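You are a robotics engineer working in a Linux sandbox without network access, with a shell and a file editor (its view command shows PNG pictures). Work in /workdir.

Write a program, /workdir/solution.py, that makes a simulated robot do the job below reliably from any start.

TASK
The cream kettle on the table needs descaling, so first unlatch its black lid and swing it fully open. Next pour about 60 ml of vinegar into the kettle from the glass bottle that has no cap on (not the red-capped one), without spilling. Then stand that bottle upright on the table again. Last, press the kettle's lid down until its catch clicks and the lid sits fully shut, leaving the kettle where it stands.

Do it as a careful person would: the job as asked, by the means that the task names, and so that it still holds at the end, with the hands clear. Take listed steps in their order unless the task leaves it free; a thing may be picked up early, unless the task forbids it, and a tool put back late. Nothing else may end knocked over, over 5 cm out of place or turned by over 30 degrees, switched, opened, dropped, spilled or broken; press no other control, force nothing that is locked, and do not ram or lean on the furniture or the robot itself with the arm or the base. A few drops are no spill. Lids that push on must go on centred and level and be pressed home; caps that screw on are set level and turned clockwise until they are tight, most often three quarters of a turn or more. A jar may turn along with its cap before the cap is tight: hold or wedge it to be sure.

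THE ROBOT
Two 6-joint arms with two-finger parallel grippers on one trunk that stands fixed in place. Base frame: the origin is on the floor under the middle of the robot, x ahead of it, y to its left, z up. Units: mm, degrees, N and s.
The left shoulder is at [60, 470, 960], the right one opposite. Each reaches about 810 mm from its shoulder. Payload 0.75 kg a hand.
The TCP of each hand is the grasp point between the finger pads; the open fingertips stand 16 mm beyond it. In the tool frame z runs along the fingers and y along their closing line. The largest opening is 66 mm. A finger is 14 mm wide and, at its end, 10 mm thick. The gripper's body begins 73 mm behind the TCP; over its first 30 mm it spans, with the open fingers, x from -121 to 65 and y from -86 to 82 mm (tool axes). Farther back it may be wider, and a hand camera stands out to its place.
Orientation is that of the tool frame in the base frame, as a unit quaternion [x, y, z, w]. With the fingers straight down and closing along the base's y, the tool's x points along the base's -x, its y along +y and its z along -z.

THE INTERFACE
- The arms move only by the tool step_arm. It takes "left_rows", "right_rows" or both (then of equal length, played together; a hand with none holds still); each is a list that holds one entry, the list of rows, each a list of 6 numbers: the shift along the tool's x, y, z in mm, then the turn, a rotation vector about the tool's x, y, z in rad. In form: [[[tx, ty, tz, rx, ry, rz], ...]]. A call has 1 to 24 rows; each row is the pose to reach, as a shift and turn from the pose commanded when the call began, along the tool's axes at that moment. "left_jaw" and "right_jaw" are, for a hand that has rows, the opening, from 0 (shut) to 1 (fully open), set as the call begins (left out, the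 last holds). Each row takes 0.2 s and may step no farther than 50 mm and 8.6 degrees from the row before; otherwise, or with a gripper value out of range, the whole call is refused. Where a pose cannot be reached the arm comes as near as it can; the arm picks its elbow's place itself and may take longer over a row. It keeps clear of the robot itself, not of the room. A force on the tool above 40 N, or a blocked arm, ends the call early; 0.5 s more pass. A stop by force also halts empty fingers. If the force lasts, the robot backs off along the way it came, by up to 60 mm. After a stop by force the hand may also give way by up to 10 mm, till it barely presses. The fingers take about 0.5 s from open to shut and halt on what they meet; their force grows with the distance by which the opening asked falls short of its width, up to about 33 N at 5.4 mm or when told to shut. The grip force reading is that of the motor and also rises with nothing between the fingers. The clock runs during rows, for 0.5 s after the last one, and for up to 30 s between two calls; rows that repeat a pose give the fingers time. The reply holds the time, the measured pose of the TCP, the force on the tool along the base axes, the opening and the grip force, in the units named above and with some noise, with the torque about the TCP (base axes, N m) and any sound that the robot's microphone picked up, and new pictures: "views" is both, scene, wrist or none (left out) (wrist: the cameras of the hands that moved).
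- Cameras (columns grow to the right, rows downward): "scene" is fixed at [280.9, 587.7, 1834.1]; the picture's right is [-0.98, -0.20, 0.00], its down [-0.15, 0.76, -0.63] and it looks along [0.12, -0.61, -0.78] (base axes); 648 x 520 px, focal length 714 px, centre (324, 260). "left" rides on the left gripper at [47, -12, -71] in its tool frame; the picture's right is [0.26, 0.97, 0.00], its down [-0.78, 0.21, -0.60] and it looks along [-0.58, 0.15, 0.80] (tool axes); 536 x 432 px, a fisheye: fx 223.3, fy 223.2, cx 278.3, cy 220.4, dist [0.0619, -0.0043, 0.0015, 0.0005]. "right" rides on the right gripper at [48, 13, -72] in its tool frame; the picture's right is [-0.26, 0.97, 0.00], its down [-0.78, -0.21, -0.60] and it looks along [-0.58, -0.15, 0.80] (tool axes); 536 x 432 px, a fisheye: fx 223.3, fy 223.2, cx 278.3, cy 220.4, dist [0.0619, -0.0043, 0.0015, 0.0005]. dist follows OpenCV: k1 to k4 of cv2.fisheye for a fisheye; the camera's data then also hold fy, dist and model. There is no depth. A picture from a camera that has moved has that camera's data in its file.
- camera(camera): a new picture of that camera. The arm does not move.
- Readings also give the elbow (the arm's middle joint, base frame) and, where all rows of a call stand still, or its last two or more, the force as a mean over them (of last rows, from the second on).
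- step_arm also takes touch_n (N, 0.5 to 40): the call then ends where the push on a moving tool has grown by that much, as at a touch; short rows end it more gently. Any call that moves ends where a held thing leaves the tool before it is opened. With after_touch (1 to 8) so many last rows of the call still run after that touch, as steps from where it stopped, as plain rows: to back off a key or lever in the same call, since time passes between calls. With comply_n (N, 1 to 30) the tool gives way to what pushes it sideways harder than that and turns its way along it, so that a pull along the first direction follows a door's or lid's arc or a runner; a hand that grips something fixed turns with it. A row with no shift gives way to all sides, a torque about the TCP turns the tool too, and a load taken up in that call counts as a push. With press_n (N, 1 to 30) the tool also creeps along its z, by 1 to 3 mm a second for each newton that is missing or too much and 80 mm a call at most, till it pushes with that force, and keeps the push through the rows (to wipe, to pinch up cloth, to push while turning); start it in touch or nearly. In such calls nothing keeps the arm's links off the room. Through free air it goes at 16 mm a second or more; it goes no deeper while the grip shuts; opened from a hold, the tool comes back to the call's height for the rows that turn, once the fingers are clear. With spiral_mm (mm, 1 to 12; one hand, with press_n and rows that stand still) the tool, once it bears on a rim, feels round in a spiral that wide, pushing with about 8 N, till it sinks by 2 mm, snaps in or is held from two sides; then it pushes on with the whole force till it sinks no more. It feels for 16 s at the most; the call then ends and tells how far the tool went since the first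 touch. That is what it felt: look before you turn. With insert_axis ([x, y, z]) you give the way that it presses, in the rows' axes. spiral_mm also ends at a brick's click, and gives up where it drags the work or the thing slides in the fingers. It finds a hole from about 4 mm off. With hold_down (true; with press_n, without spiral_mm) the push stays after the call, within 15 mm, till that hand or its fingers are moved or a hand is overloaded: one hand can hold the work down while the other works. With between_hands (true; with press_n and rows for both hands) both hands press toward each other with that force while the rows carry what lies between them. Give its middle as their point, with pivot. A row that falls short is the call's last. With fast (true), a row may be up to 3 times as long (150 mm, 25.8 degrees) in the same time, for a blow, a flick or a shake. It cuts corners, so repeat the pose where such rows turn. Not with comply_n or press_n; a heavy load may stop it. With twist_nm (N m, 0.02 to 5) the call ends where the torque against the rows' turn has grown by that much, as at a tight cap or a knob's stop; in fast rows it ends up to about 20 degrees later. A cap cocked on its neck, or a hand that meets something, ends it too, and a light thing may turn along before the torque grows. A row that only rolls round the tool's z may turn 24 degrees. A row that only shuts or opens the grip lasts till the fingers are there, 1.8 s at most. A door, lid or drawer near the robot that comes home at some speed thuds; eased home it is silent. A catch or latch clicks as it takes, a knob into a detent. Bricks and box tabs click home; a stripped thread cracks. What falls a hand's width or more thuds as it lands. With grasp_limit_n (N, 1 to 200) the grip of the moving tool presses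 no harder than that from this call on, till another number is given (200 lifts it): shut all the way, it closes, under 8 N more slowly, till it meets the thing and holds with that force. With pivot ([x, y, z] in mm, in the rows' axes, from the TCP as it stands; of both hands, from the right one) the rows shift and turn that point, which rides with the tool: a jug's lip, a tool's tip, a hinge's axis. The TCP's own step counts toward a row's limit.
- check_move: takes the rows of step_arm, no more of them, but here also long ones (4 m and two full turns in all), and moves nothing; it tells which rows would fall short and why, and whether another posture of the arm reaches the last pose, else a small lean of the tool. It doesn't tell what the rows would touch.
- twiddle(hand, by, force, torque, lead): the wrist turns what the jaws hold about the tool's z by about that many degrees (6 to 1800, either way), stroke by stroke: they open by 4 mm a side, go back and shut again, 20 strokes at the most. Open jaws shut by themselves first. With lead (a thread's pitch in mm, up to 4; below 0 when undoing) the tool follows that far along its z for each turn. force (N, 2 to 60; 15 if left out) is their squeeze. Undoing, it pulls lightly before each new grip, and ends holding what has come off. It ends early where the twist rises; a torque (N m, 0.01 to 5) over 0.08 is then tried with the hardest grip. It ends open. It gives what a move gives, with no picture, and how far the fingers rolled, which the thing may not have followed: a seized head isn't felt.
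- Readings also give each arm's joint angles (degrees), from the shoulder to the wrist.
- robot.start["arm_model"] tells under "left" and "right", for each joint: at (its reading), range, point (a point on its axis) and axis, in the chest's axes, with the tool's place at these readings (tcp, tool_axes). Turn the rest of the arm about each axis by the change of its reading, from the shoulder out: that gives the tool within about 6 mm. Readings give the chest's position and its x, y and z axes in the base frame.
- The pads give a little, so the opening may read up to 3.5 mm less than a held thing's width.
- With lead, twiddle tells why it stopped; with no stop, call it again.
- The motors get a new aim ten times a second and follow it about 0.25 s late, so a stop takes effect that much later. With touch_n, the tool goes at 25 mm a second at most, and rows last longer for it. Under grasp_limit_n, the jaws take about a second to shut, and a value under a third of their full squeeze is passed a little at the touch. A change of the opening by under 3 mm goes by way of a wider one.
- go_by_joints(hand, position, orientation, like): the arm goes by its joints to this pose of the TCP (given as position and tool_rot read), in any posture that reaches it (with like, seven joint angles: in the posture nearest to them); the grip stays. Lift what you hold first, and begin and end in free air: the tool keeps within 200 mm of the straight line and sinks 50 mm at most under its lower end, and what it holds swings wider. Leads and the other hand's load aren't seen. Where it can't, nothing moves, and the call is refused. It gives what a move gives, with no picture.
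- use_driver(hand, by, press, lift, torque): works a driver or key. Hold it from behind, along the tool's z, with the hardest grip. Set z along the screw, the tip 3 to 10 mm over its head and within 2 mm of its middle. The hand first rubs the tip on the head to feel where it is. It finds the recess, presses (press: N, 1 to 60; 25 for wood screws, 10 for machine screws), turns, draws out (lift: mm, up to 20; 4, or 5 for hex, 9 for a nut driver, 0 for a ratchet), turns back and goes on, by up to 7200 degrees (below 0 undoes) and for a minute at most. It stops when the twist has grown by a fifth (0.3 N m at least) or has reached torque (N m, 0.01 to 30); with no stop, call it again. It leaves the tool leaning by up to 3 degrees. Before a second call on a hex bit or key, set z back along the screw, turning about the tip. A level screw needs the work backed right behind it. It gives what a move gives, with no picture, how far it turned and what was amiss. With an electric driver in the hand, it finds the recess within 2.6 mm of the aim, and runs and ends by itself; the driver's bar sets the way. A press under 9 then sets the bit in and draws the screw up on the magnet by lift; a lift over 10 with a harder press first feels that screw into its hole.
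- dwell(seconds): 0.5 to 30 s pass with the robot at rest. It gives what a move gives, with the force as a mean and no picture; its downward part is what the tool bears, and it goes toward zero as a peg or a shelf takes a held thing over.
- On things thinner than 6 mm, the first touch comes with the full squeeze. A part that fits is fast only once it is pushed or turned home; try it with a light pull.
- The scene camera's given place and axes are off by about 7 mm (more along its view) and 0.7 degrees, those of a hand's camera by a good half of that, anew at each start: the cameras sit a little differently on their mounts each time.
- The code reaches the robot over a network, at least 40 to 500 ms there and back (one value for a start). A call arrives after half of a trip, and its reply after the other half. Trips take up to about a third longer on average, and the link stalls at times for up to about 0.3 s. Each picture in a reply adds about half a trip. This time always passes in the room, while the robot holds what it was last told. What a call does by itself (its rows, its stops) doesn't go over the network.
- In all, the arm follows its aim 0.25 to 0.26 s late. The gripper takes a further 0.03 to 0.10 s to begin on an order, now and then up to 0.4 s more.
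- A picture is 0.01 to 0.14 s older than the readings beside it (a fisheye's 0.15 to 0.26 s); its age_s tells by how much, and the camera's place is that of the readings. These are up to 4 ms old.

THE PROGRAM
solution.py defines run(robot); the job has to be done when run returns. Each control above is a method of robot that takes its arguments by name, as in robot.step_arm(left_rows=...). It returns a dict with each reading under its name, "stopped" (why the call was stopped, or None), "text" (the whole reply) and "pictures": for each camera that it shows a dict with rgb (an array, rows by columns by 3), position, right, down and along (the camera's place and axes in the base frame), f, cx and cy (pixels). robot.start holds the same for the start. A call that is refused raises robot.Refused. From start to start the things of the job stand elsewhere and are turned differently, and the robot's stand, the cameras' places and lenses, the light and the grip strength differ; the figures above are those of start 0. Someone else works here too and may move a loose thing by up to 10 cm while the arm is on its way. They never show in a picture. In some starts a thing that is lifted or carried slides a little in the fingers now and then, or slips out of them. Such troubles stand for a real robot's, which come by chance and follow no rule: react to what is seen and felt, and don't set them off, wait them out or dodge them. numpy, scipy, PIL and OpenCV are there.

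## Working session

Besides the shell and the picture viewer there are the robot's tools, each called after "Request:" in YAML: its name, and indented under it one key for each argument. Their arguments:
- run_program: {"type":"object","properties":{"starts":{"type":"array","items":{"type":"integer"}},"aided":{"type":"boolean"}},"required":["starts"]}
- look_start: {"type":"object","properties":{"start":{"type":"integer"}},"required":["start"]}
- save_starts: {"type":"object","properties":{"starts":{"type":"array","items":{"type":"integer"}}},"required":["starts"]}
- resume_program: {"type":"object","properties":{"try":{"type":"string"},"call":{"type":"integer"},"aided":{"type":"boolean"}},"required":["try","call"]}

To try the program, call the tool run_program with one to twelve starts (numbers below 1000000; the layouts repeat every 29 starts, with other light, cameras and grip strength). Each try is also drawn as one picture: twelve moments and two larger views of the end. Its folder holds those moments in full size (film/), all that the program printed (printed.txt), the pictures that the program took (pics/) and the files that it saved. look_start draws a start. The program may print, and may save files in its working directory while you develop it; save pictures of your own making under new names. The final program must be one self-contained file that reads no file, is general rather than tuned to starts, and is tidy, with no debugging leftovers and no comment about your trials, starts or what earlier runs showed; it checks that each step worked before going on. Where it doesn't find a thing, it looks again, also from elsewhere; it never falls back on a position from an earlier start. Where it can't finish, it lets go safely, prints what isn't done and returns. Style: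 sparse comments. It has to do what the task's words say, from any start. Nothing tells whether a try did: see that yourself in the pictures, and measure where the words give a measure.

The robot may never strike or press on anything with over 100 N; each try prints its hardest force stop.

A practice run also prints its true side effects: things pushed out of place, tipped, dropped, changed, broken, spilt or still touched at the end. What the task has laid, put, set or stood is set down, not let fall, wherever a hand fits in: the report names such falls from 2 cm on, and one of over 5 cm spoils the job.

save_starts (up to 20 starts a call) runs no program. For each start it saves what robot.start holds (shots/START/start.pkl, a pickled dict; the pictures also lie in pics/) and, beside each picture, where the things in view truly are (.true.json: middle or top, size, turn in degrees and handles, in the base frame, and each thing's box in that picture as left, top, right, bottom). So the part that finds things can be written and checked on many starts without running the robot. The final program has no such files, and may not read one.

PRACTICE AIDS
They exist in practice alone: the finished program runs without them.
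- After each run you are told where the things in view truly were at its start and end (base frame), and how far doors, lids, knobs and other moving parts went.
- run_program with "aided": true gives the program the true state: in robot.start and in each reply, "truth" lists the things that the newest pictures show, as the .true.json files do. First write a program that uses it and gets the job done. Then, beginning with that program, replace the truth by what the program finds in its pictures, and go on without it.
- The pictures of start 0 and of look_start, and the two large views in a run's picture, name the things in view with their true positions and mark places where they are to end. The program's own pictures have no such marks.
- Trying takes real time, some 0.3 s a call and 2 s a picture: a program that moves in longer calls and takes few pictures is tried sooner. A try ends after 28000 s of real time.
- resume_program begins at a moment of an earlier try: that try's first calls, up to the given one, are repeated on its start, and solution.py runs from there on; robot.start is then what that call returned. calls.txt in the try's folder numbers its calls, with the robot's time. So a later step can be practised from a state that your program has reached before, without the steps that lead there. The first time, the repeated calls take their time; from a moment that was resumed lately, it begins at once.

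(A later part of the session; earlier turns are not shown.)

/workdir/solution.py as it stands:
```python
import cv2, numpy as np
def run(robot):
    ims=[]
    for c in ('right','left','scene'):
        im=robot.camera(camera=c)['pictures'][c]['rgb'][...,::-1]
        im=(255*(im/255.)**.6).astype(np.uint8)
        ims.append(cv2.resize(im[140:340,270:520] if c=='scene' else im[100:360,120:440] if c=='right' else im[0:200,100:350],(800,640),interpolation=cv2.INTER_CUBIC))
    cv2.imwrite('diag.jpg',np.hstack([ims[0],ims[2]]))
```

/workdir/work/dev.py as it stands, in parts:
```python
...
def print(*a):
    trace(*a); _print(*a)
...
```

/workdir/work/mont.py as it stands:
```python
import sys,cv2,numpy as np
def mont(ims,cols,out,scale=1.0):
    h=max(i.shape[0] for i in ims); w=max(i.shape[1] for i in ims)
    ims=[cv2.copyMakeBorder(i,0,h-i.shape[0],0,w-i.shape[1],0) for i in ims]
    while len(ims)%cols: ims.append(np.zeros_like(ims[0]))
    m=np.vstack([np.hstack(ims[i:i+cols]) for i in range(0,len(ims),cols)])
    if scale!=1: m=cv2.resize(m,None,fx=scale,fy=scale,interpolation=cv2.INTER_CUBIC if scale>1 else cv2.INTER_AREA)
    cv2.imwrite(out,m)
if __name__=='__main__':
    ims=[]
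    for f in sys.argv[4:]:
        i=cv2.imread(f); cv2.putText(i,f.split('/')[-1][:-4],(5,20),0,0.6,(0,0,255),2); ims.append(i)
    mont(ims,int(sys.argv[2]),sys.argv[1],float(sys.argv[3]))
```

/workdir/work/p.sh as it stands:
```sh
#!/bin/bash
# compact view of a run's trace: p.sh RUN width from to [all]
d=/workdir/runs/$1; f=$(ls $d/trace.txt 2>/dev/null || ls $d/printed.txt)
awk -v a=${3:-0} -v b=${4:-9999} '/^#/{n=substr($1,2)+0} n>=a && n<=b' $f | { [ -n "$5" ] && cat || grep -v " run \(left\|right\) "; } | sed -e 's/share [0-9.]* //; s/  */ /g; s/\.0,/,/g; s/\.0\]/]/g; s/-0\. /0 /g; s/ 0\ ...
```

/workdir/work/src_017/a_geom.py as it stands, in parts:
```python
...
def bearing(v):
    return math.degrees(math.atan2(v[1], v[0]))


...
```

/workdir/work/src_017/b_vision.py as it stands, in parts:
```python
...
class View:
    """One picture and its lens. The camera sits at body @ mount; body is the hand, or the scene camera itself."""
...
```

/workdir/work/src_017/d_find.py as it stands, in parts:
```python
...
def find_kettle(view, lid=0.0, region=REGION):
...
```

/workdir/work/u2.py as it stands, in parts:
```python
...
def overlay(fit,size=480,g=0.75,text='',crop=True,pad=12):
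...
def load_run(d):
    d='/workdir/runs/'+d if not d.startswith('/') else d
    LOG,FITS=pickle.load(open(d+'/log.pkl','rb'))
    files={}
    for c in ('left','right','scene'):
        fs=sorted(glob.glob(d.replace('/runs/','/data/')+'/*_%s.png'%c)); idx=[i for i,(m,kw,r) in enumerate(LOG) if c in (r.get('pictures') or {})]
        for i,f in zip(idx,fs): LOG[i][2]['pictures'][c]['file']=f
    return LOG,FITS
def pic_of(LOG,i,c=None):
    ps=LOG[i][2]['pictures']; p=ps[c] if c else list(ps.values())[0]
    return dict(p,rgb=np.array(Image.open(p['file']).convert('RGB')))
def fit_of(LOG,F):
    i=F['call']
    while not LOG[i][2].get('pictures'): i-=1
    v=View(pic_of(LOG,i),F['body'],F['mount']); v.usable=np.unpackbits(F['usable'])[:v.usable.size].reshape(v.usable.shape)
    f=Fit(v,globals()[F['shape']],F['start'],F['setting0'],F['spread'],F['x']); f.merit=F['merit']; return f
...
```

```bash
cd /workdir; cp work/solution_018.py solution.py; work/p.sh 018_start4 200 0 100 | grep -E "swung|Trouble|plan|STEP|HEARD|FIT (sight|locate)" | cut -c1-170; work/p.sh 018_start4 200 38 44 all; echo; work/p.sh 018_start10 200 0 95 | grep -E "swung|Trouble|plan|HEARD|STOP"; echo; work/p.sh 018_start1 330 0 40 | grep -E "swung|Trouble|plan|HEARD|STOP"
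```

```text
#1 0s STEP locate
#2 0s FIT locate Kettle merit 0.61 support 107 x [ 0 -1.6 -5.5 -0.3 -0.1 0.1 0.1 0.1 0 0 ] setting -0.0 lid -0.0 [404, 49, 918] 72.0 0 [366, -197, 911] 0
#2 0s FIT locate Bottle merit 0.78 support 89 x [ 0.5 0.4 0.7 0 0 0.1 0.6 -1.3 0 -0.8] setting 81.2 lid -0.0 [404, 49, 918] 72.0 0 [366, -197, 911] 0
#2 0s STEP open_lid
#2 0s lid plan 12.379977429073156 left (300, 20, 180)
#8 48s FIT sight Kettle merit 0.59 support 93 x [-2.9 -6. -8.8 3.5 -1. 1.6 7.1 13.7 0.4 0 ] setting -0.0 lid -0.0 [404, 49, 918] 72.0 0 [366, -197, 911] 0
#9 48s FIT sight Kettle merit 0.33 support 38 x [12.8 4.1 -6.7 -1.4 6.7 -0.9 3.1 13.6 0 0 ] setting 0.0 lid -0.0 [404, 49, 918] 72.0 0 [366, -197, 911] 0
#21 76s swung 12 seen 10.1 miss [-2.8 1. -2.5] 23.7 10.7 [[402, 47, 918], 73, 0]
#23 79s swung 24 seen 21.9 miss [-2.3 1.3 -2.7] 23.7 23.1 [[402, 47, 918], 73, 0]
#25 82s swung 36 seen 37.0 miss [4.3 3.3 0.5] 23.7 36.4 [[402, 48, 918], 73, 0]
#27 86s swung 48 seen 47.8 miss [ 7.8 0.5 -0.6] 23.7 46.2 [[404, 49, 919], 73, 1]
#29 90s swung 60 seen 55.5 miss [ 3.1 0.3 -2.2] 23.7 53.9 [[405, 49, 919], 72, 1]
#31 93s swung 72 seen 67.8 miss [ 2.2 2.5 -1.6] 23.7 65.6 [[404, 49, 919], 72, 1]
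#33 97s swung 84 seen 78.2 miss [ 4.4 2.4 -1. ] 23.7 76.2 [[404, 52, 918], 69, 0]
#35 99s swung 84 seen 75.9 miss [ 3.1 1.4 -1.2] 23.7 72.3 [[405, 52, 918], 69, 0]
#37 101s swung 84 seen 73.0 miss [-0.8 2.2 -1.2] 23.0 69.6 [[405, 53, 918], 68, 0]
#39 103s swung 84 seen 72.3 miss [-2.5 2.2 -0.9] 22.9 67.9 [[405, 53, 918], 68, 0]
#40 106s HEARD ['heard: click']
#43 109s Trouble: the lid did not stay open
#43 109s STEP recover
#47 130s STEP locate
#48 130s FIT locate Kettle merit 0.61 support 105 x [ 0 -1.8 -5.1 -0.2 -0.1 0.1 0.2 0.1 0 0 ] setting -0.0 lid -0.0 [404, 53, 918] 68.0 0 [366, -197, 911] 0
#48 130s FIT locate Bottle merit 0.78 support 89 x [ 0.5 0.4 0.8 0 0 0.1 0.5 -1.3 0 -0.8] setting 81.2 lid -0.0 [404, 53, 918] 68.0 0 [366, -197, 911] 0
#48 130s STEP open_lid
#48 130s lid plan 17.695753143683262 left (210, 70, 0)
#52 171s FIT sight Kettle merit 0.63 support 107 x [11.1 -3.9 3.5 -0.2 3.1 2.6 8.4 12.2 -0.3 0 ] setting 0.0 lid -0.0 [404, 53, 918] 68.0 0 [366, -197, 911] 0
#53 171s FIT sight Kettle merit 0.39 support 36 x [ 1. 1.3 8. -5.5 2.4 0.9 -5.8 6.2 -0.4 0 ] setting 0.0 lid -0.0 [404, 53, 918] 68.0 0 [366, -197, 911] 0
#69 197s swung 12 seen 8.0 miss [-2.1 1.5 -5.4] 23.6 8.2 [[404, 53, 918], 68, 0]
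#71 201s swung 24 seen 20.5 miss [-1.8 2.6 -2.8] 23.6 20.9 [[403, 53, 918], 67, 0]
#73 204s swung 36 seen 31.5 miss [-3.3 3.9 -2.6] 23.5 31.3 [[402, 52, 918], 66, 1]
#75 209s swung 48 seen 39.6 miss [-3.9 5.9 -3.3] 23.1 36.7 [[402, 54, 919], 66, 2]
#77 213s swung 60 seen 54.5 miss [-5.5 4.7 -0.2] 23.2 53.8 [[402, 52, 918], 66, 0]
#79 216s swung 72 seen 67.7 miss [-5.8 3.9 1.3] 23.2 66.6 [[403, 52, 918], 67, 0]
#81 220s swung 84 seen 79.8 miss [-3.1 3.3 2. ] 23.1 78.2 [[403, 52, 918], 67, 0]
#89 244s STEP locate
#90 244s FIT locate Kettle merit 0.49 support 84 x [ 0.2 -1.9 -6.5 -0.3 -0.2 0.2 0.2 0 0 0 ] setting -0.0 lid 82.0 [403, 52, 918] 67.0 0 [366, -197, 911] 0
#90 244s FIT locate Bottle merit 0.78 support 89 x [ 0.5 0.4 0.8 0 0 0.1 0.5 -1.3 0 -0.8] setting 81.2 lid 82.0 [403, 52, 918] 67.0 0 [366, -197, 911] 0
#90 244s STEP open_lid
#90 244s lid plan 16.7058216908112 left (310, 25, 180)
#95 292s FIT sight Kettle merit 0.56 support 95 x [-2.3 -7.8 -9.1 3.8 -0.6 1.4 5. 14.7 0.4 0 ] setting -0.0 lid 82.0 [403, 52, 918] 67.0 0 [366, -197, 911] 0
#95 292s Trouble: the lid is not as it was left
#95 292s STEP recover
#100 317s STEP locate
#38 103s run left 1 at [ 420.5 93.9 1099.1] err [-1.5 -0.6 6. ] q [-47. -1. 103. 5. 19. 75.] trim [ 0.7 2.1 0.4 -1.1 0.5 0.2] F [-14.6 11.5 8. ] open 22.9
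#39 103s FIT watch Kettle merit 0.59 support 98 x [ 0 0.1 0 0 0.2 0.1 0 0 0 -9.7] setting 72.3 lid 67.9 [405, 53, 918] 68.0 0 [366, -197, 911] 0
#39 103s swung 84 seen 72.3 miss [-2.5 2.2 -0.9] 22.9 67.9 [[405, 53, 918], 68, 0]
#40 106s HEARD ['heard: click']
#41 108s run left 3 at [ 408.5 115.1 1070.6] err [ 4. 1. -26.4] q [-46. -3. 107. 5. 23. 74.] trim [ 0.5 1.4 0.2 -1.2 0.1 0.4] F [ 10.6 -11.6 0.5] open 48.2
#42 109s run left 3 at [ 391.5 133.8 1075.1] err [ 3.2 -0.8 -16.5] q [-46. -7. 109. 4. 27. 75.] trim [ 0.3 0.6 0.2 -0.8 -0.2 0.2] F [ 10.7 -11.3 2.6] open 48.2
#43 109s FIT watch Kettle merit 0.59 support 99 x [ 0.7 -0.3 0.4 -0.5 0.7 -0.2 0 0 0 -1. ] setting -1.0 lid -0.0 [404, 53, 918] 68.0 0 [366, -197, 911] 0
#43 109s Trouble: the lid did not stay open
#43 109s STEP recover

#2 0s lid plan 15.791236578354466 right (60, 15, 180)
#22 69s swung 12 seen 11.2 miss [-2.9 0.2 -0.7] 23.0 12.1 [[371, 3, 918], -61, 0]
#24 73s swung 24 seen 22.7 miss [-4. -1.4 -1.1] 23.0 23.8 [[371, 3, 918], -61, 0]
#26 78s swung 36 seen 35.9 miss [-1.1 -4.7 1.1] 23.0 35.6 [[371, 3, 918], -61, 0]
#28 81s swung 48 seen 49.2 miss [ 3.5 -1.3 2.6] 23.0 48.1 [[373, 3, 919], -60, 1]
#30 85s swung 60 seen 60.0 miss [4.2 0.3 1.7] 23.0 59.4 [[374, 3, 919], -59, 1]
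#32 90s swung 72 seen 64.9 miss [-2.5 2.3 1.2] 23.2 63.6 [[378, 0, 918], -55, 0]
#34 94s swung 84 seen 76.6 miss [2.9 1.8 1.3] 23.1 75.9 [[378, -2, 918], -55, 0]
#36 96s swung 84 seen 76.4 miss [ 4.6 -0.2 0.8] 23.1 75.1 [[379, -3, 918], -56, 0]
#38 99s swung 84 seen 72.8 miss [ 2.2 -3.7 0.3] 22.7 70.1 [[380, -6, 918], -58, 0]
#40 102s swung 84 seen 71.5 miss [-1.9 -3.1 1.4] 22.1 65.3 [[380, -6, 918], -58, 0]
#41 105s HEARD ['heard: click']
#44 109s Trouble: the lid did not stay open
#48 125s lid plan 19.337912118450703 right (140, 70, 180)
#69 201s swung 12 seen 6.7 miss [-2.1 0.4 -6.4] 23.3 7.7 [[380, -6, 918], -58, 0]
#71 206s swung 24 seen 22.7 miss [ 0.1 0.9 -1.4] 23.3 23.8 [[380, -6, 918], -58, 0]
#73 210s swung 36 seen 36.3 miss [1.9 0.4 0.8] 23.3 36.6 [[380, -6, 918], -58, 0]
#75 214s swung 48 seen 48.4 miss [2.4 0.3 0.8] 23.3 48.2 [[380, -6, 918], -58, 0]
#77 219s swung 60 seen 61.0 miss [3.7 0.5 1.1] 23.3 60.5 [[381, -5, 918], -58, 0]
#79 223s swung 72 seen 70.9 miss [-1.2 0.8 1.2] 23.3 69.4 [[381, -4, 919], -57, 0]
#81 227s swung 84 seen 80.0 miss [-0.1 -0.8 0.9] 23.3 77.9 [[381, -7, 918], -58, 0]
#93 288s STOPPED None [ 81. -20. 142. 5. 1. -22.] ["right hand out of reach, approached as far as the arm can: row 18 (row 18: the arm can't take that pose from this posture; short by 16.0 mm and 5.0 

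#2 0s lid plan 9.388021460442204 left (80, 30, 180)
#21 66s swung 12 seen 12.8 miss [0.5 0.1 0.6] 23.2 11.3 [[374, 140, 918], -103, 0]
#23 70s swung 24 seen 21.9 miss [-2.6 -0.4 -2. ] 23.2 20.3 [[374, 141, 918], -103, 0]
#25 74s swung 36 seen 35.6 miss [-1.7 -0.7 0.3] 23.2 33.2 [[374, 141, 918], -103, 0]
#27 78s swung 48 seen 47.5 miss [-1. -0.2 0.6] 23.2 45.0 [[374, 140, 918], -103, 0]
#29 81s swung 60 seen 59.9 miss [0 -0.4 0.8] 23.2 57.5 [[374, 140, 918], -103, 0]
#31 85s swung 72 seen 72.5 miss [ 1.1 -0.7 0.7] 23.4 70.8 [[374, 140, 918], -102, 0]
#33 89s swung 84 seen 84.5 miss [ 5. 0 0.5] 23.2 82.0 [[374, 139, 918], -102, 0]
#34 92s STOPPED None [-77. 18. 88. 80. 87. 162.] ["left hand out of reach, approached as far as the arm can: row 1 (row 1: the arm can't take that pose from this posture; short by 0.0 mm and 3.0 degrees)"]
#34 92s Trouble: the left arm fell short
```

```bash
cd /workdir/work; cat > k7.py <<'E'
from u2 import *
LOG,FITS=load_run('018_start1')
print([(j['range'],j['at']) for j in LOG[0][2]['arm_model']['left']['joints']] if isinstance(LOG[0][2]['arm_model']['left'],dict) and 'joints' in LOG[0][2]['arm_model']['left'] else LOG[0][2]['arm_model']['left'])
for i in (27,29,31,33):
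    m,kw,r=LOG[i]; print(i,m,r.get('left_joint angles'),np.round(kw.get('left_rows',[[0]])[0][-1],2))
print(LOG[33][2]['text'][:600])
LOG,FITS=load_run('018_start4')
v=View(pic_of(LOG,89,'scene'))
for lid in (0,82):
    f=find_kettle(v,lid); print(lid,f.merit,f.place[:3,3],bearing(f.place[:3,0]))
E
python3 k7.py; ./p.sh 018_start4 230 130 230 | grep -E "AIM|aim|tilting|POUR|slid" | head -50
```

```text
{'at': [48.86, 1.99, 0.0, 54.65, -0.01, 123.88, 48.77], 'range': [[-175.0, 175.0], [-104.0, 70.0], [0.0, 0.0], [2.0, 178.0], [-175.0, 175.0], [-105.0, 126.0], [-175.0, 175.0]], 'point': [[60.0, 470.0, -48.0], [60.0, 470.0, 0.0], [60.0, 470.0, 0.0], [106.0, 417.3, 297.8], [215.9, 291.5, 407.7], [270.9, 228.6, 462.7], [270.2, 229.4, 358.0]], 'axis': [[0.0, 0.0, -1.0], [0.7531, 0.6579, 0.0], [0.0, 0.0, 0.0], [0.7531, 0.6579, 0.0], [-0.5495, 0.629, -0.5498], [0.753, 0.658, 0.0002], [0.0059, -0.007, 1.0]], 'slides': [False, False, False, False, False, False, False], 'tcp': [269.8, 230.0, 263.0], 'tool_axes': [[-1.0, 0.0007, 0.0051], [0.0007, 1.0, 0.007], [-0.0051, 0.007, -1.0]]}
27 step_arm [72.6, 8.0, 0.0, 96.1, -71.6, 76.1, -146.7] [13.01  9.33 -5.55  0.09 -0.04  0.18]
29 step_arm [75.0, 13.6, 0.0, 91.1, -75.5, 82.5, -154.9] [12.05  9.63 -4.33  0.09 -0.04  0.18]
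31 step_arm [76.6, 18.3, 0.0, 87.9, -79.7, 86.9, -162.3] [10.84  9.46 -2.42  0.09 -0.04  0.19]
33 step_arm [76.7, 18.4, 0.0, 87.8, -79.7, 87.0, -162.3] [0. 0. 0. 0. 0. 0.]
clock: 92.6
left_position: [352.2, 87.9, 1105.0]
left_tool_rot: [0.611, -0.468, 0.404, -0.494]
left_wrist_force: [0.3, 3.4, -1.1]
left_mean force: [-0.49, 4.05, -1.13]
left_ft_torque: [-0.06, 0.03, -0.13]
left_opening: 48.3
left_finger_force: 0.1
left_joint angles: [76.7, 18.4, 0.0, 87.8, -79.7, 87.0, -162.3]
left_elbow: [93.3, 324.1, 1225.1]
left hand out of reach, approached as far as the arm can: row 1 (row 1: the arm can't take that pose from this posture; short by 0.0 mm and 3.0 degrees)
right_position: [453.0, -57.5, 1078.6]
right_tool_rot: [0.85, 0.189, -0.061, -0.487]
right_wrist_force
0 0.4902548926320182 [389.17248295   8.7033934  820.        ] 67.27335222734959
82 0.48886167897527216 [387.19808101  19.90736235 820.        ] 66.7490394344777
#132 407s slid [ 1.8 0 -0.6 0 0.3 0 ] in all [0 0 0 0 0 0.] 57.4
#133 407s FIT aim Kettle merit 0.41 support 69 x [ 0.4 -0.4 0 -0.1 -0.1 0 0 0 0 0 ] setting 82.0 lid 82.0 [403, 52, 918] 67.0 0 [351, -94, 1075] 53
#133 407s FIT aim Bottle merit 0.32 support 26 x [-10.1 -2.4 3.1 -1.3 0.9 0 0 0 0 0 ] setting -1.0 lid 82.0 [403, 52, 918] 67.0 0 [351, -94, 1075] 53
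#133 407s AIM tilt 54.1 true (53, 175, 53.35, [351, -94, 1075])
#133 407s aim moves [-5.3 7.8 -2.1] 1.6
#136 413s slid [ 0.5 0 1.9 0 -0.8 0 ] in all [0 0 0 0 0 0.] 57.3
#137 413s FIT aim Kettle merit 0.39 support 67 x [ 0.1 -0.4 0.6 -0.2 -0.1 -0.1 0 0 0 0 ] setting 82.0 lid 82.0 [403, 52, 918] 67.0 0 [349, -77, 1064] 75
#137 413s FIT aim Bottle merit 0.36 support 28 x [-4.8 0 1.7 1.5 2.3 0 0 0 0 0 ] setting -1.0 lid 82.0 [403, 52, 918] 67.0 0 [349, -77, 1064] 75
#137 413s AIM tilt 79.2 true (75, 126, 75.2, [349, -77, 1064])
#137 413s aim moves [-2. 2.6 0.3] 2.8
#139 420s tilting 82.3 81.9
#140 421s tilting 83.3 83.26
#141 422s tilting 83.7 84.25
#141 422s POURING 84.3 read 84.25 true (80, 112, 80.2, [346, -73, 1056])
#147 441s slid [-0.3 0 4.1 0 2.6 0 ] in all [0 0 0 0 0 0.] 55.9
#149 451s slid [ 0 0 -0.1 0 0 0 ] in all [-0.3 0 4.1 0 2.6 0 ] 55.9
#159 475s slid [ 3. 0 0 0 -0.5 0 ] in all [-0.3 0 4.1 0 2.6 0 ] 55.9
#160 475s FIT aim Kettle merit 0.39 support 67 x [ 0.5 -0.8 -0.2 -0.1 -0.2 0.1 0 0 0 0 ] setting 82.0 lid 82.0 [403, 52, 918] 67.0 0 [340, -83, 1067] 50
#160 475s FIT aim Bottle merit 0.36 support 29 x [ 1. -7.1 4. -3. -2.7 0 0 0 0 0 ] setting -1.0 lid 82.0 [403, 52, 918] 67.0 0 [340, -83, 1067] 50
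#160 475s AIM tilt 50.8 true (50, 179, 50.5, [340, -83, 1067])
#160 475s aim moves [-2.6 3.1 4. ] 4.1
#163 481s slid [ 0.4 0 1.8 0 -1.4 0 ] in all [-0.3 0 4.1 0 2.6 0 ] 55.9
#164 481s FIT aim Kettle merit 0.38 support 64 x [ 0.3 -0.5 0.5 -0.2 -0.2 -0.1 0 0 0 0 ] setting 82.0 lid 82.0 [403, 52, 918] 67.0 0 [346, -73, 1060] 72
#164 481s FIT aim Bottle merit 0.33 support 26 x [ 4.1 -3.5 -3. -3.2 -3. 0 0 0 0 0 ] setting -1.0 lid 82.0 [403, 52, 918] 67.0 0 [346, -73, 1060] 72
#164 481s AIM tilt 72.4 true (72, 133, 72.5, [346, -73, 1060])
#164 481s aim moves [-0.8 -3.1 -0.7] 4.4
#166 490s tilting 85.7 86.04
#167 492s tilting 86.7 86.97
#168 493s tilting 87.1 87.47
#169 494s tilting 87.4 87.45
#170 495s tilting 87.7 87.84
#170 495s POURING 87.7 read 87.84 true (83, 102, 83.5, [346, -73, 1057])
#176 514s slid [ 5.8 0 1.3 0 -0.3 0 ] in all [-0.3 0 4.1 0 2.6 0 ] 55.9
#177 514s slid [-0.2 0 0 0 0 0 ] in all [ 5.4 0 5.4 0 2.3 0 ] 55.9
#187 545s slid [ 7.8 0 1.1 0 -0.1 0 ] in all [ 5.4 0 5.4 0 2.3 0 ] 55.9
#188 545s FIT aim Kettle merit 0.40 support 67 x [ 0.6 -0.7 0 -0.1 -0.1 0 0 0 0 0 ] setting 82.0 lid 82.0 [403, 52, 918] 67.0 0 [338, -85, 1064] 50
#188 545s FIT aim Bottle merit 0.34 support 28 x [ 6.9 -2.5 -2. -2.5 -3.5 0 0 0 0 0 ] setting -1.0 lid 82.0 [403, 52, 918] 67.0 0 [338, -85, 1064] 50
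#188 545s AIM tilt 50.8 true (50, 179, 50.5, [338, -85, 1064])
#188 545s aim moves [ 1.2 -3.6 -0.3] 4.2
#191 553s slid [-0.3 0 0.9 0 -0.7 0 ] in all [13.2 0 6.6 0 2.2 0 ] 55.9
#192 553s FIT aim Kettle merit 0.39 support 65 x [ 0.2 -0.5 0.8 -0.2 0 0 0 0 0 0 ] setting 82.0 lid 82.0 [403, 52, 918] 67.0 0 [347, -71, 1058] 73
#192 553s FIT aim Bottle merit 0.31 support 25 x [-2.7 -7.8 -1. -0.4 0.2 0 0 0 0 0 ] setting -1.0 lid 82.0 [403, 52, 918] 67.0 0 [347, -71, 1058] 73
#192 553s AIM tilt 76.8 true (73, 132, 72.95, [347, -71, 1058])
#192 553s aim moves [-6.6 0.7 4.2] 0.5
#195 563s tilting 89.14 88.9
#196 565s tilting 90.14 90.19
#197 566s tilting 90.54 90.29
#198 567s tilting 90.84 90.65
#199 567s tilting 91.14 91.46
#199 567s POURING 91.14 read 91.46 true (87, 91, 87.15, [346, -71, 1056])
```

```bash
cd /workdir/work; cat > v7.py <<'E'
from u2 import *
ims=[]
for spec in sys.argv[1:]:
    run,c,*k=spec.split(':'); LOG,FITS=load_run(run); Fs=[F for F in FITS if F['call']+1==int(c)]; F=Fs[int(k[0]) if k else -1]
    f=fit_of(LOG,F); ims.append(overlay(f,536,crop=False,text='%s %s %s %.2f'%(run,c,F['tag'],F['merit']))[:432])
ims=[cv2.copyMakeBorder(i,0,432-i.shape[0],0,536-i.shape[1],0) for i in ims]
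ims+=[ims[0]*0]*(-len(ims)%3)
cv2.imwrite('v4.jpg',np.vstack([np.hstack(ims[i:i+3]) for i in range(0,len(ims),3)]),[1,92])
E
./p.sh 018_start10 230 100 135 | grep -E "gauge|level|Trouble|GAUGED"; python3 v7.py 018_start4:137 018_start4:164 018_start4:90:0 018_start10:117 018_start4:9 018_start4:37
```

```text
#112 317s STEP gauge
#117 338s level steps 0.047 0.034 0.47
#117 338s FIT gauge Bottle merit 0.57 support 44 x [-11.3 -1.2 6.8 0.7 2. 0 0 0 0 0 ] setting -1.0 lid 82.0 [381, -7, 918] -59.0 0 [399, -154, 1078] 4
#117 338s Trouble: the left hand cannot see the vinegar
#121 349s STEP gauge
#127 393s level steps 0.101 0.013 0.13
#127 393s FIT gauge Bottle merit 0.55 support 43 x [-9.3 -7.2 5.7 1.7 1.7 0 0 0 0 0 ] setting 79.7 lid 82.0 [381, -7, 918] -59.0 0 [403, -152, 1123] 3
#127 393s GAUGED 79.7 mm, 0.0 ml after tilt None
```

View /workdir/work/v4.jpg

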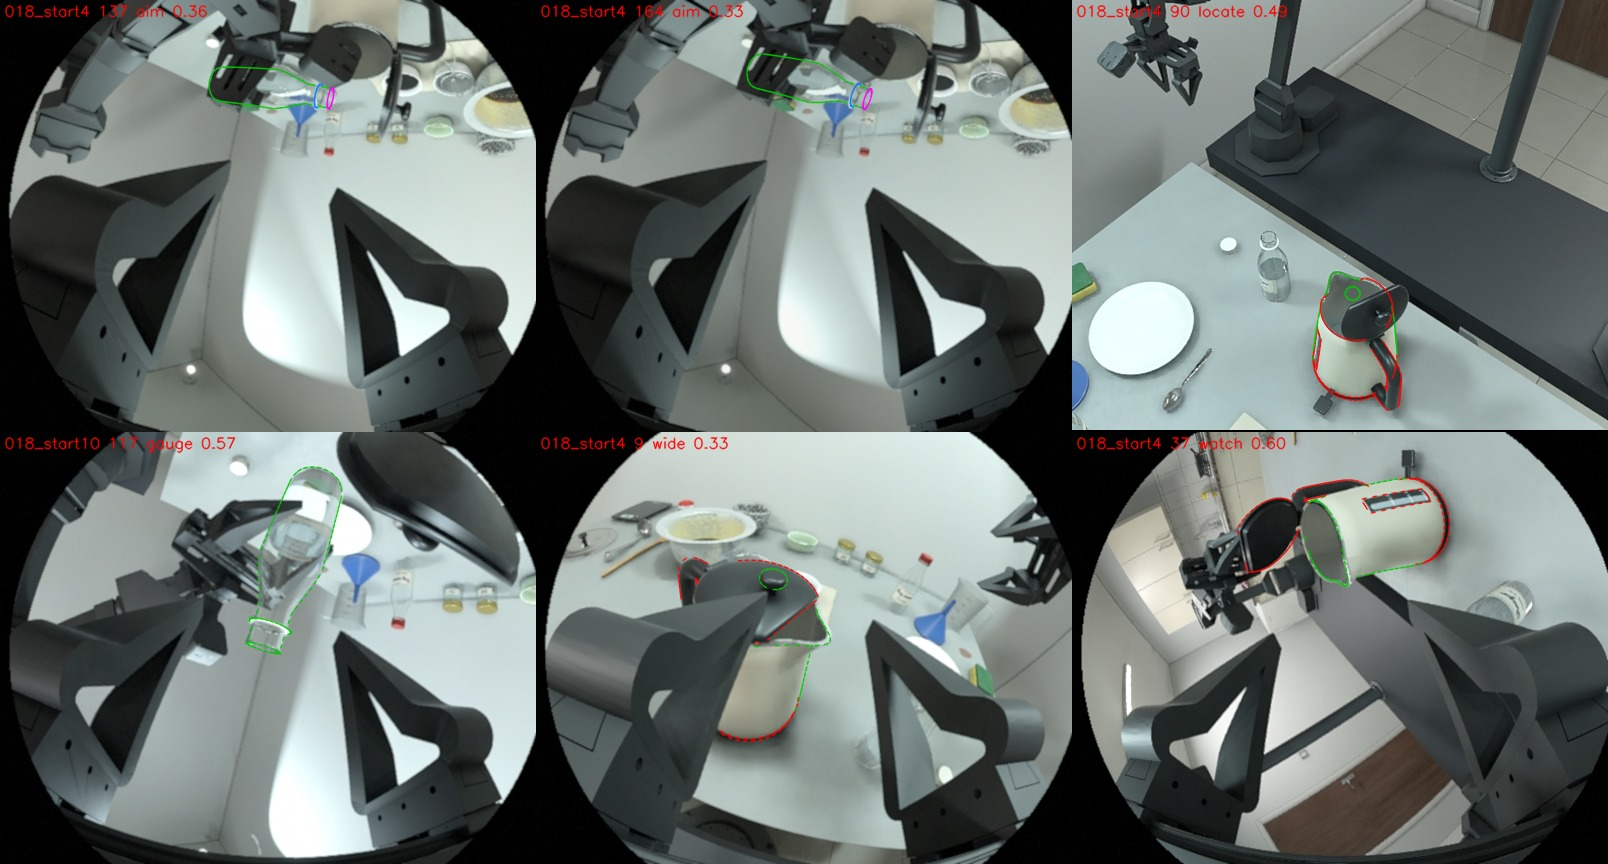

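```bash
cd /workdir; wc -l src/*.py work/dev.py; cat src/a_geom.py src/e_arm.py
```

```text
  175 src/a_geom.py
  247 src/b_vision.py
  161 src/c_shapes.py
   55 src/d_find.py
  105 src/e_arm.py
  100 src/f_world.py
  243 src/g_plan.py
  509 src/h_job.py
   63 work/dev.py
 1658 total
import contextlib
import copy
import math

import cv2
import numpy as np
from scipy.spatial.distance import cdist
from scipy.spatial.transform import Rotation

X, Y, UP = np.eye(3)


# ---- Geometry ----

def norm(v):
    v = np.asarray(v, float)
    return v / np.maximum(np.linalg.norm(v, axis=-1, keepdims=True), 1e-9)


def turn(axis, deg):
    return cv2.Rodrigues(norm(axis) * math.radians(deg))[0]


def rotvec(R):
    return Rotation.from_matrix(R).as_rotvec()


def pose(R=np.eye(3), p=(0, 0, 0)):
    T = np.eye(4)
    T[:3, :3], T[:3, 3] = R, p
    return T


def shift(*p):
    return pose(p=p)


def nudge(x):
    return pose(cv2.Rodrigues(np.radians(x[3:6]))[0], x[:3])


def inv(T):
    return pose(T[:3, :3].T, -T[:3, :3].T @ T[:3, 3])


def apply(T, points):
    return np.asarray(points, float) @ T[:3, :3].T + T[:3, 3]


def heading(deg):
    return turn(UP, deg)[:, 0]


def bearing(v):
    return math.degrees(math.atan2(v[1], v[0]))


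def gap(A, B):
    return np.linalg.norm(A[:3, 3] - B[:3, 3]), math.degrees(np.linalg.norm(rotvec(A[:3, :3].T @ B[:3, :3])))


def line(A, B, mm=30.0, deg=6.0):
    d, a = gap(A, B)
    n, w = max(1, math.ceil(max(d / mm, a / deg))), rotvec(A[:3, :3].T @ B[:3, :3])
    return [pose(A[:3, :3] @ cv2.Rodrigues(w * s)[0], A[:3, 3] + s * (B[:3, 3] - A[:3, 3]))
            for s in np.arange(1, n + 1) / n]


def spaced(points, n):
    """n points along a polyline, with their tangents."""
    points = np.asarray(points, float)
    s = np.r_[0, np.cumsum(np.linalg.norm(np.diff(points, axis=0), axis=1))]
    t, h = (np.arange(n) + 0.5) / n * s[-1], s[-1] / n / 2
    before, here, after = (np.column_stack([np.interp(t + d, s, c) for c in points.T]) for d in (-h, 0, h))
    return here, norm(after - before)


def circle(r, z, n, lo=0.0, hi=360.0):
    """Points, tangents and outward directions of a level arc."""
    a = np.radians(lo + (np.arange(n) + 0.5) / n * (hi - lo))
    out = np.column_stack([np.cos(a), np.sin(a), 0 * a])
    return out * r + UP * z, np.cross(UP, out), out


def to_revolved(P, profile):
    """Signed distance to a solid of revolution given as (z, r) pairs."""
    r, z = np.hypot(P[..., 0], P[..., 1]), P[..., 2]
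    side = r - np.interp(z, profile[:, 0], profile[:, 1])
    ends = np.maximum(profile[0, 0] - z, z - profile[-1, 0])
    return np.hypot(np.maximum(side, 0), np.maximum(ends, 0)) + np.minimum(np.maximum(side, ends), 0)


def to_polyline(P, corners):
    corners, best = np.asarray(corners, float), np.inf
    for a, b in zip(corners, corners[1:]):
        s = np.clip((P - a) @ (b - a) / ((b - a) @ (b - a)), 0, 1)
        best = np.minimum(best, ((P - a - s[..., None] * (b - a)) ** 2).sum(-1))
    return np.sqrt(best)


# ---- The arms' kinematics ----

SHOULDER = {'left': np.array([60.0, 470.0, 960.0]), 'right': np.array([60.0, -470.0, 960.0])}
UPPER, FORE, HAND = (60.0, 300.0), 300.0, 200.0
LOW = np.array([-175, -104, 2, -175, -105, -175.0])
HIGH = np.array([175, 70, 178, 175, 126, 175.0])
JOINT_STEP = np.array([3.5, 3.5, 4.5, 7, 7, 7])
SIGNS = {'left': np.array([-1, 1, 1, -1, 1, -1.0]), 'right': np.ones(6)}
LEVEL = turn(Y, 90)


def tool_axes(azimuth, dip, roll=0.0):
    """Fingers point along the azimuth, dipped below the horizon; unrolled, the camera is underneath."""
    return turn(UP, azimuth) @ turn(Y, dip) @ LEVEL @ turn(UP, roll)


def forward(side, q):
    """Tool pose, elbow and wrist for six joint angles."""
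    R = turn(UP, q[0]) @ turn(Y, q[1])
    elbow = SHOULDER[side] + R @ [UPPER[0], 0, UPPER[1]]
    R = R @ turn(Y, q[2] - 90)
    wrist = elbow + R[:, 0] * FORE
    R = R @ turn(X, q[3]) @ turn(Y, q[4]) @ turn(X, q[5])
    return pose(R @ LEVEL, wrist + R[:, 0] * HAND), elbow, wrist


def postures(side, T, spare=0.0):
    """The joint angles, elbow up and that far within their ranges, that reach a tool pose."""
    w = T[:3, 3] - HAND * T[:3, 2] - SHOULDER[side]
    out, d, upper = math.hypot(w[0], w[1]), np.linalg.norm(w), math.hypot(*UPPER)
    if not 60 < d < upper + FORE - 0.5:
        return []
    lean = math.degrees(math.atan2(*UPPER))
    a0 = bearing(w)
    a1 = math.degrees(math.atan2(out, w[2]) - math.acos((upper ** 2 + d * d - FORE ** 2) / (2 * upper * d))) - lean
    a2 = 180 - math.degrees(math.acos((upper ** 2 + FORE ** 2 - d * d) / (2 * upper * FORE))) + lean
    M = (turn(UP, a0) @ turn(Y, a1 + a2 - 90)).T @ T[:3, :3] @ LEVEL.T
    found = []
    for s in (1, -1):
        wrist = np.degrees([math.atan2(s * M[1, 0], -s * M[2, 0]), s * math.acos(min(max(M[0, 0], -1), 1)),
                            math.atan2(s * M[0, 1], s * M[0, 2])])
        q = np.array([a0, a1, a2, *wrist])
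        if np.all(q > LOW + spare) and np.all(q < HIGH - spare):
            found.append(q)
    return found


def follow(side, path, q, spare=0.0, jump=40.0):
    """Joint angles along a path of poses, or None where the arm cannot follow it smoothly."""
    qs = []
    for T in path:
        options = [o for o in postures(side, T, spare) if np.abs(o - q).max() < jump]
        if not options:
            return None
        q = options[0]
        qs.append(q)
    return np.array(qs)


def nearest(qs, q):
    return min(qs, key=lambda other: np.abs(other - q).sum())


def timed(corners, pace=1.0):
    """Rows of joint angles through the corners, easing in and out. A wrist that comes straight only bends."""
    corners = np.array(corners)
    for i, (a, b) in enumerate(zip(corners, corners[1:])):
        if a[4] * b[4] < 0:
            straight = np.tile(a + (b - a) * a[4] / (a[4] - b[4]), (4, 1))
            straight[:, 4] = np.sign(a[4]) * np.array([10, 4, -4, -10])
            return np.vstack([timed([*corners[:i + 1], straight[0]], pace), straight[1:3],
                              timed([straight[3], *corners[i + 1:]], pace)])
    s = np.r_[0, np.cumsum(np.abs(np.diff(corners, axis=0) / JOINT_STEP).max(1) / pace + 1e-6)]
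    steps = np.r_[0.3, 0.65, np.ones(max(0, math.ceil(s[-1] - 1.9))), 0.65, 0.3]
    return np.column_stack([np.interp(np.cumsum(steps) / steps.sum() * s[-1], s, c) for c in corners.T])


# ---- Driving an arm ----

class Trouble(Exception):
    pass


class Overload(Trouble):
    pass


class Astray(Trouble):
    pass


class Arm:
    """Moves so that the readings, not the commands, follow a path: it allows for sag and joint friction."""

    def __init__(self, robot, side):
        self.robot, self.side, self.heard = robot, side, ''
        self.read(robot.start)
        self.aim, self.home = self.at.copy(), self.q.copy()
        self.trim, self.drag = np.zeros(6), np.zeros(6)
        pic = robot.start['pictures'][side]
        self.given = inv(self.at) @ View(pic).body
        self.lens = hand_view(pic, self.at, fit_mount(side, pic, self.opening), self.opening)

    def read(self, reply):
        side = self.side
        self.at = pose(Rotation.from_quat(reply[side + '_tool_rot']).as_matrix(), reply[side + '_position'])
        q = np.delete(reply[side + '_joint angles'], 2) * SIGNS[side]
        self.q = nearest(postures(side, self.at, -3) + [q + 0.5], q)
        self.opening = reply[side + '_opening']
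        self.heard += reply['text']
        trace(setattr(self, 'force', np.array(reply[side + '_wrist_force'])), quiet=True)

    def send(self, aims, opening=None, **options):
        rows = []
        for T in aims:
            rows += line(rows[-1] if rows else self.aim, T, 48, 8.3)[:-1] + [T]
        if opening is not None:
            options[self.side + '_jaw'] = min(opening / 66, 1.0)
        for i in range(0, len(rows), 24):
            steps = [inv(self.aim) @ T for T in rows[i:i + 24]]
            options[self.side + '_rows'] = [[[float(v) for v in (*D[:3, 3], *rotvec(D[:3, :3]))] for D in steps]]
            try:
                reply = self.robot.step_arm(**options)
            except self.robot.Refused as refusal:
                raise Trouble(refusal)
            self.read(reply)
            self.aim, why = rows[i:i + 24][-1], reply['stopped']
            if why or 'out of reach' in reply['text']:
                trace('STOPPED', why, self.q.round(), [l for l in reply['text'].split('\n') if 'reach' in l])
                self.aim = self.at.copy()
                kind = Astray if not why else Overload if 'force' in why else Trouble
                raise kind(why or 'the %s arm fell short' % self.side)

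    def aims_along(self, qs, pace):
        """The more the arm is stretched, the more its friction reads as force, and the shorter its steps."""
        aims, last = [], self.q
        before = nearest(postures(self.side, self.aim, -3) + [self.q + 3], self.q)
        for q in qs:
            self.drag, last = np.clip(self.drag + (q - last) / 0.3, -1, 1), q
            out = np.linalg.norm((forward(self.side, q)[2] - SHOULDER[self.side])[:2])
            friction, sag = np.array([0.05, 0.0021 * out, 0.35, 0.1, 0.25, 0.1]), 0.004 * (out - 150)
            ahead = np.clip(q + self.trim + friction * self.drag - [0, sag, 0, 0, 0, 0], LOW + 0.5, HIGH - 0.5)
            count = 1 + int(np.abs(ahead - before)[1:3].max() / (pace * np.interp(q[2], [52, 80], [1.7, 7])))
            aims += [forward(self.side, step)[0] for step in np.linspace(before, ahead, count + 1)[1:]]
            before = ahead
        return aims + aims[-1:]

    def run(self, qs, learn=0.5, **options):
        """Follow a path of joint angles; after a stop by force, go on more slowly."""
        for pace in (1.0, 0.5, 0.25):
            try:
                self.send(self.aims_along(qs, pace), **options)
                break
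            except Overload:
                if pace < 0.3:
                    raise
                qs = qs[np.abs(qs - self.q).max(1).argmin():]
                qs = np.vstack([timed([self.q, qs[0]], 0.4), qs])
        self.trim = np.clip(self.trim + learn * np.clip(qs[-1] - self.q, -1.5, 1.5), -4, 4)
        trace('run', self.side, len(qs), 'at', self.at[:3, 3].round(1), 'err', (self.at - forward(self.side, qs[-1])[0])[:3, 3].round(1), 'q', self.q.round(), 'trim', self.trim.round(1), 'F', self.force, 'open', self.opening)

    def glide(self, path, **options):
        qs = follow(self.side, path, self.q)
        if qs is None:
            raise Trouble('the %s arm cannot follow its path' % self.side)
        self.run(qs, **options)

    def move(self, T, mm=22.0, within=None):
        self.glide(line(self.at, T, mm, 5))
        for _ in range(4 if within else 0):
            if gap(self.at, T)[0] > within:
                self.glide([T])

    def grip(self, opening, force=200):
        self.send([self.aim] * (5 if opening else 8), opening, grasp_limit_n=force)

    def look(self):
        reply = self.robot.camera(camera=self.side)
        pic, self.heard = reply['pictures'][self.side], self.heard + reply['text']
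        return hand_view(pic, View(pic).body @ inv(self.given), self.lens.mount, self.opening)
```

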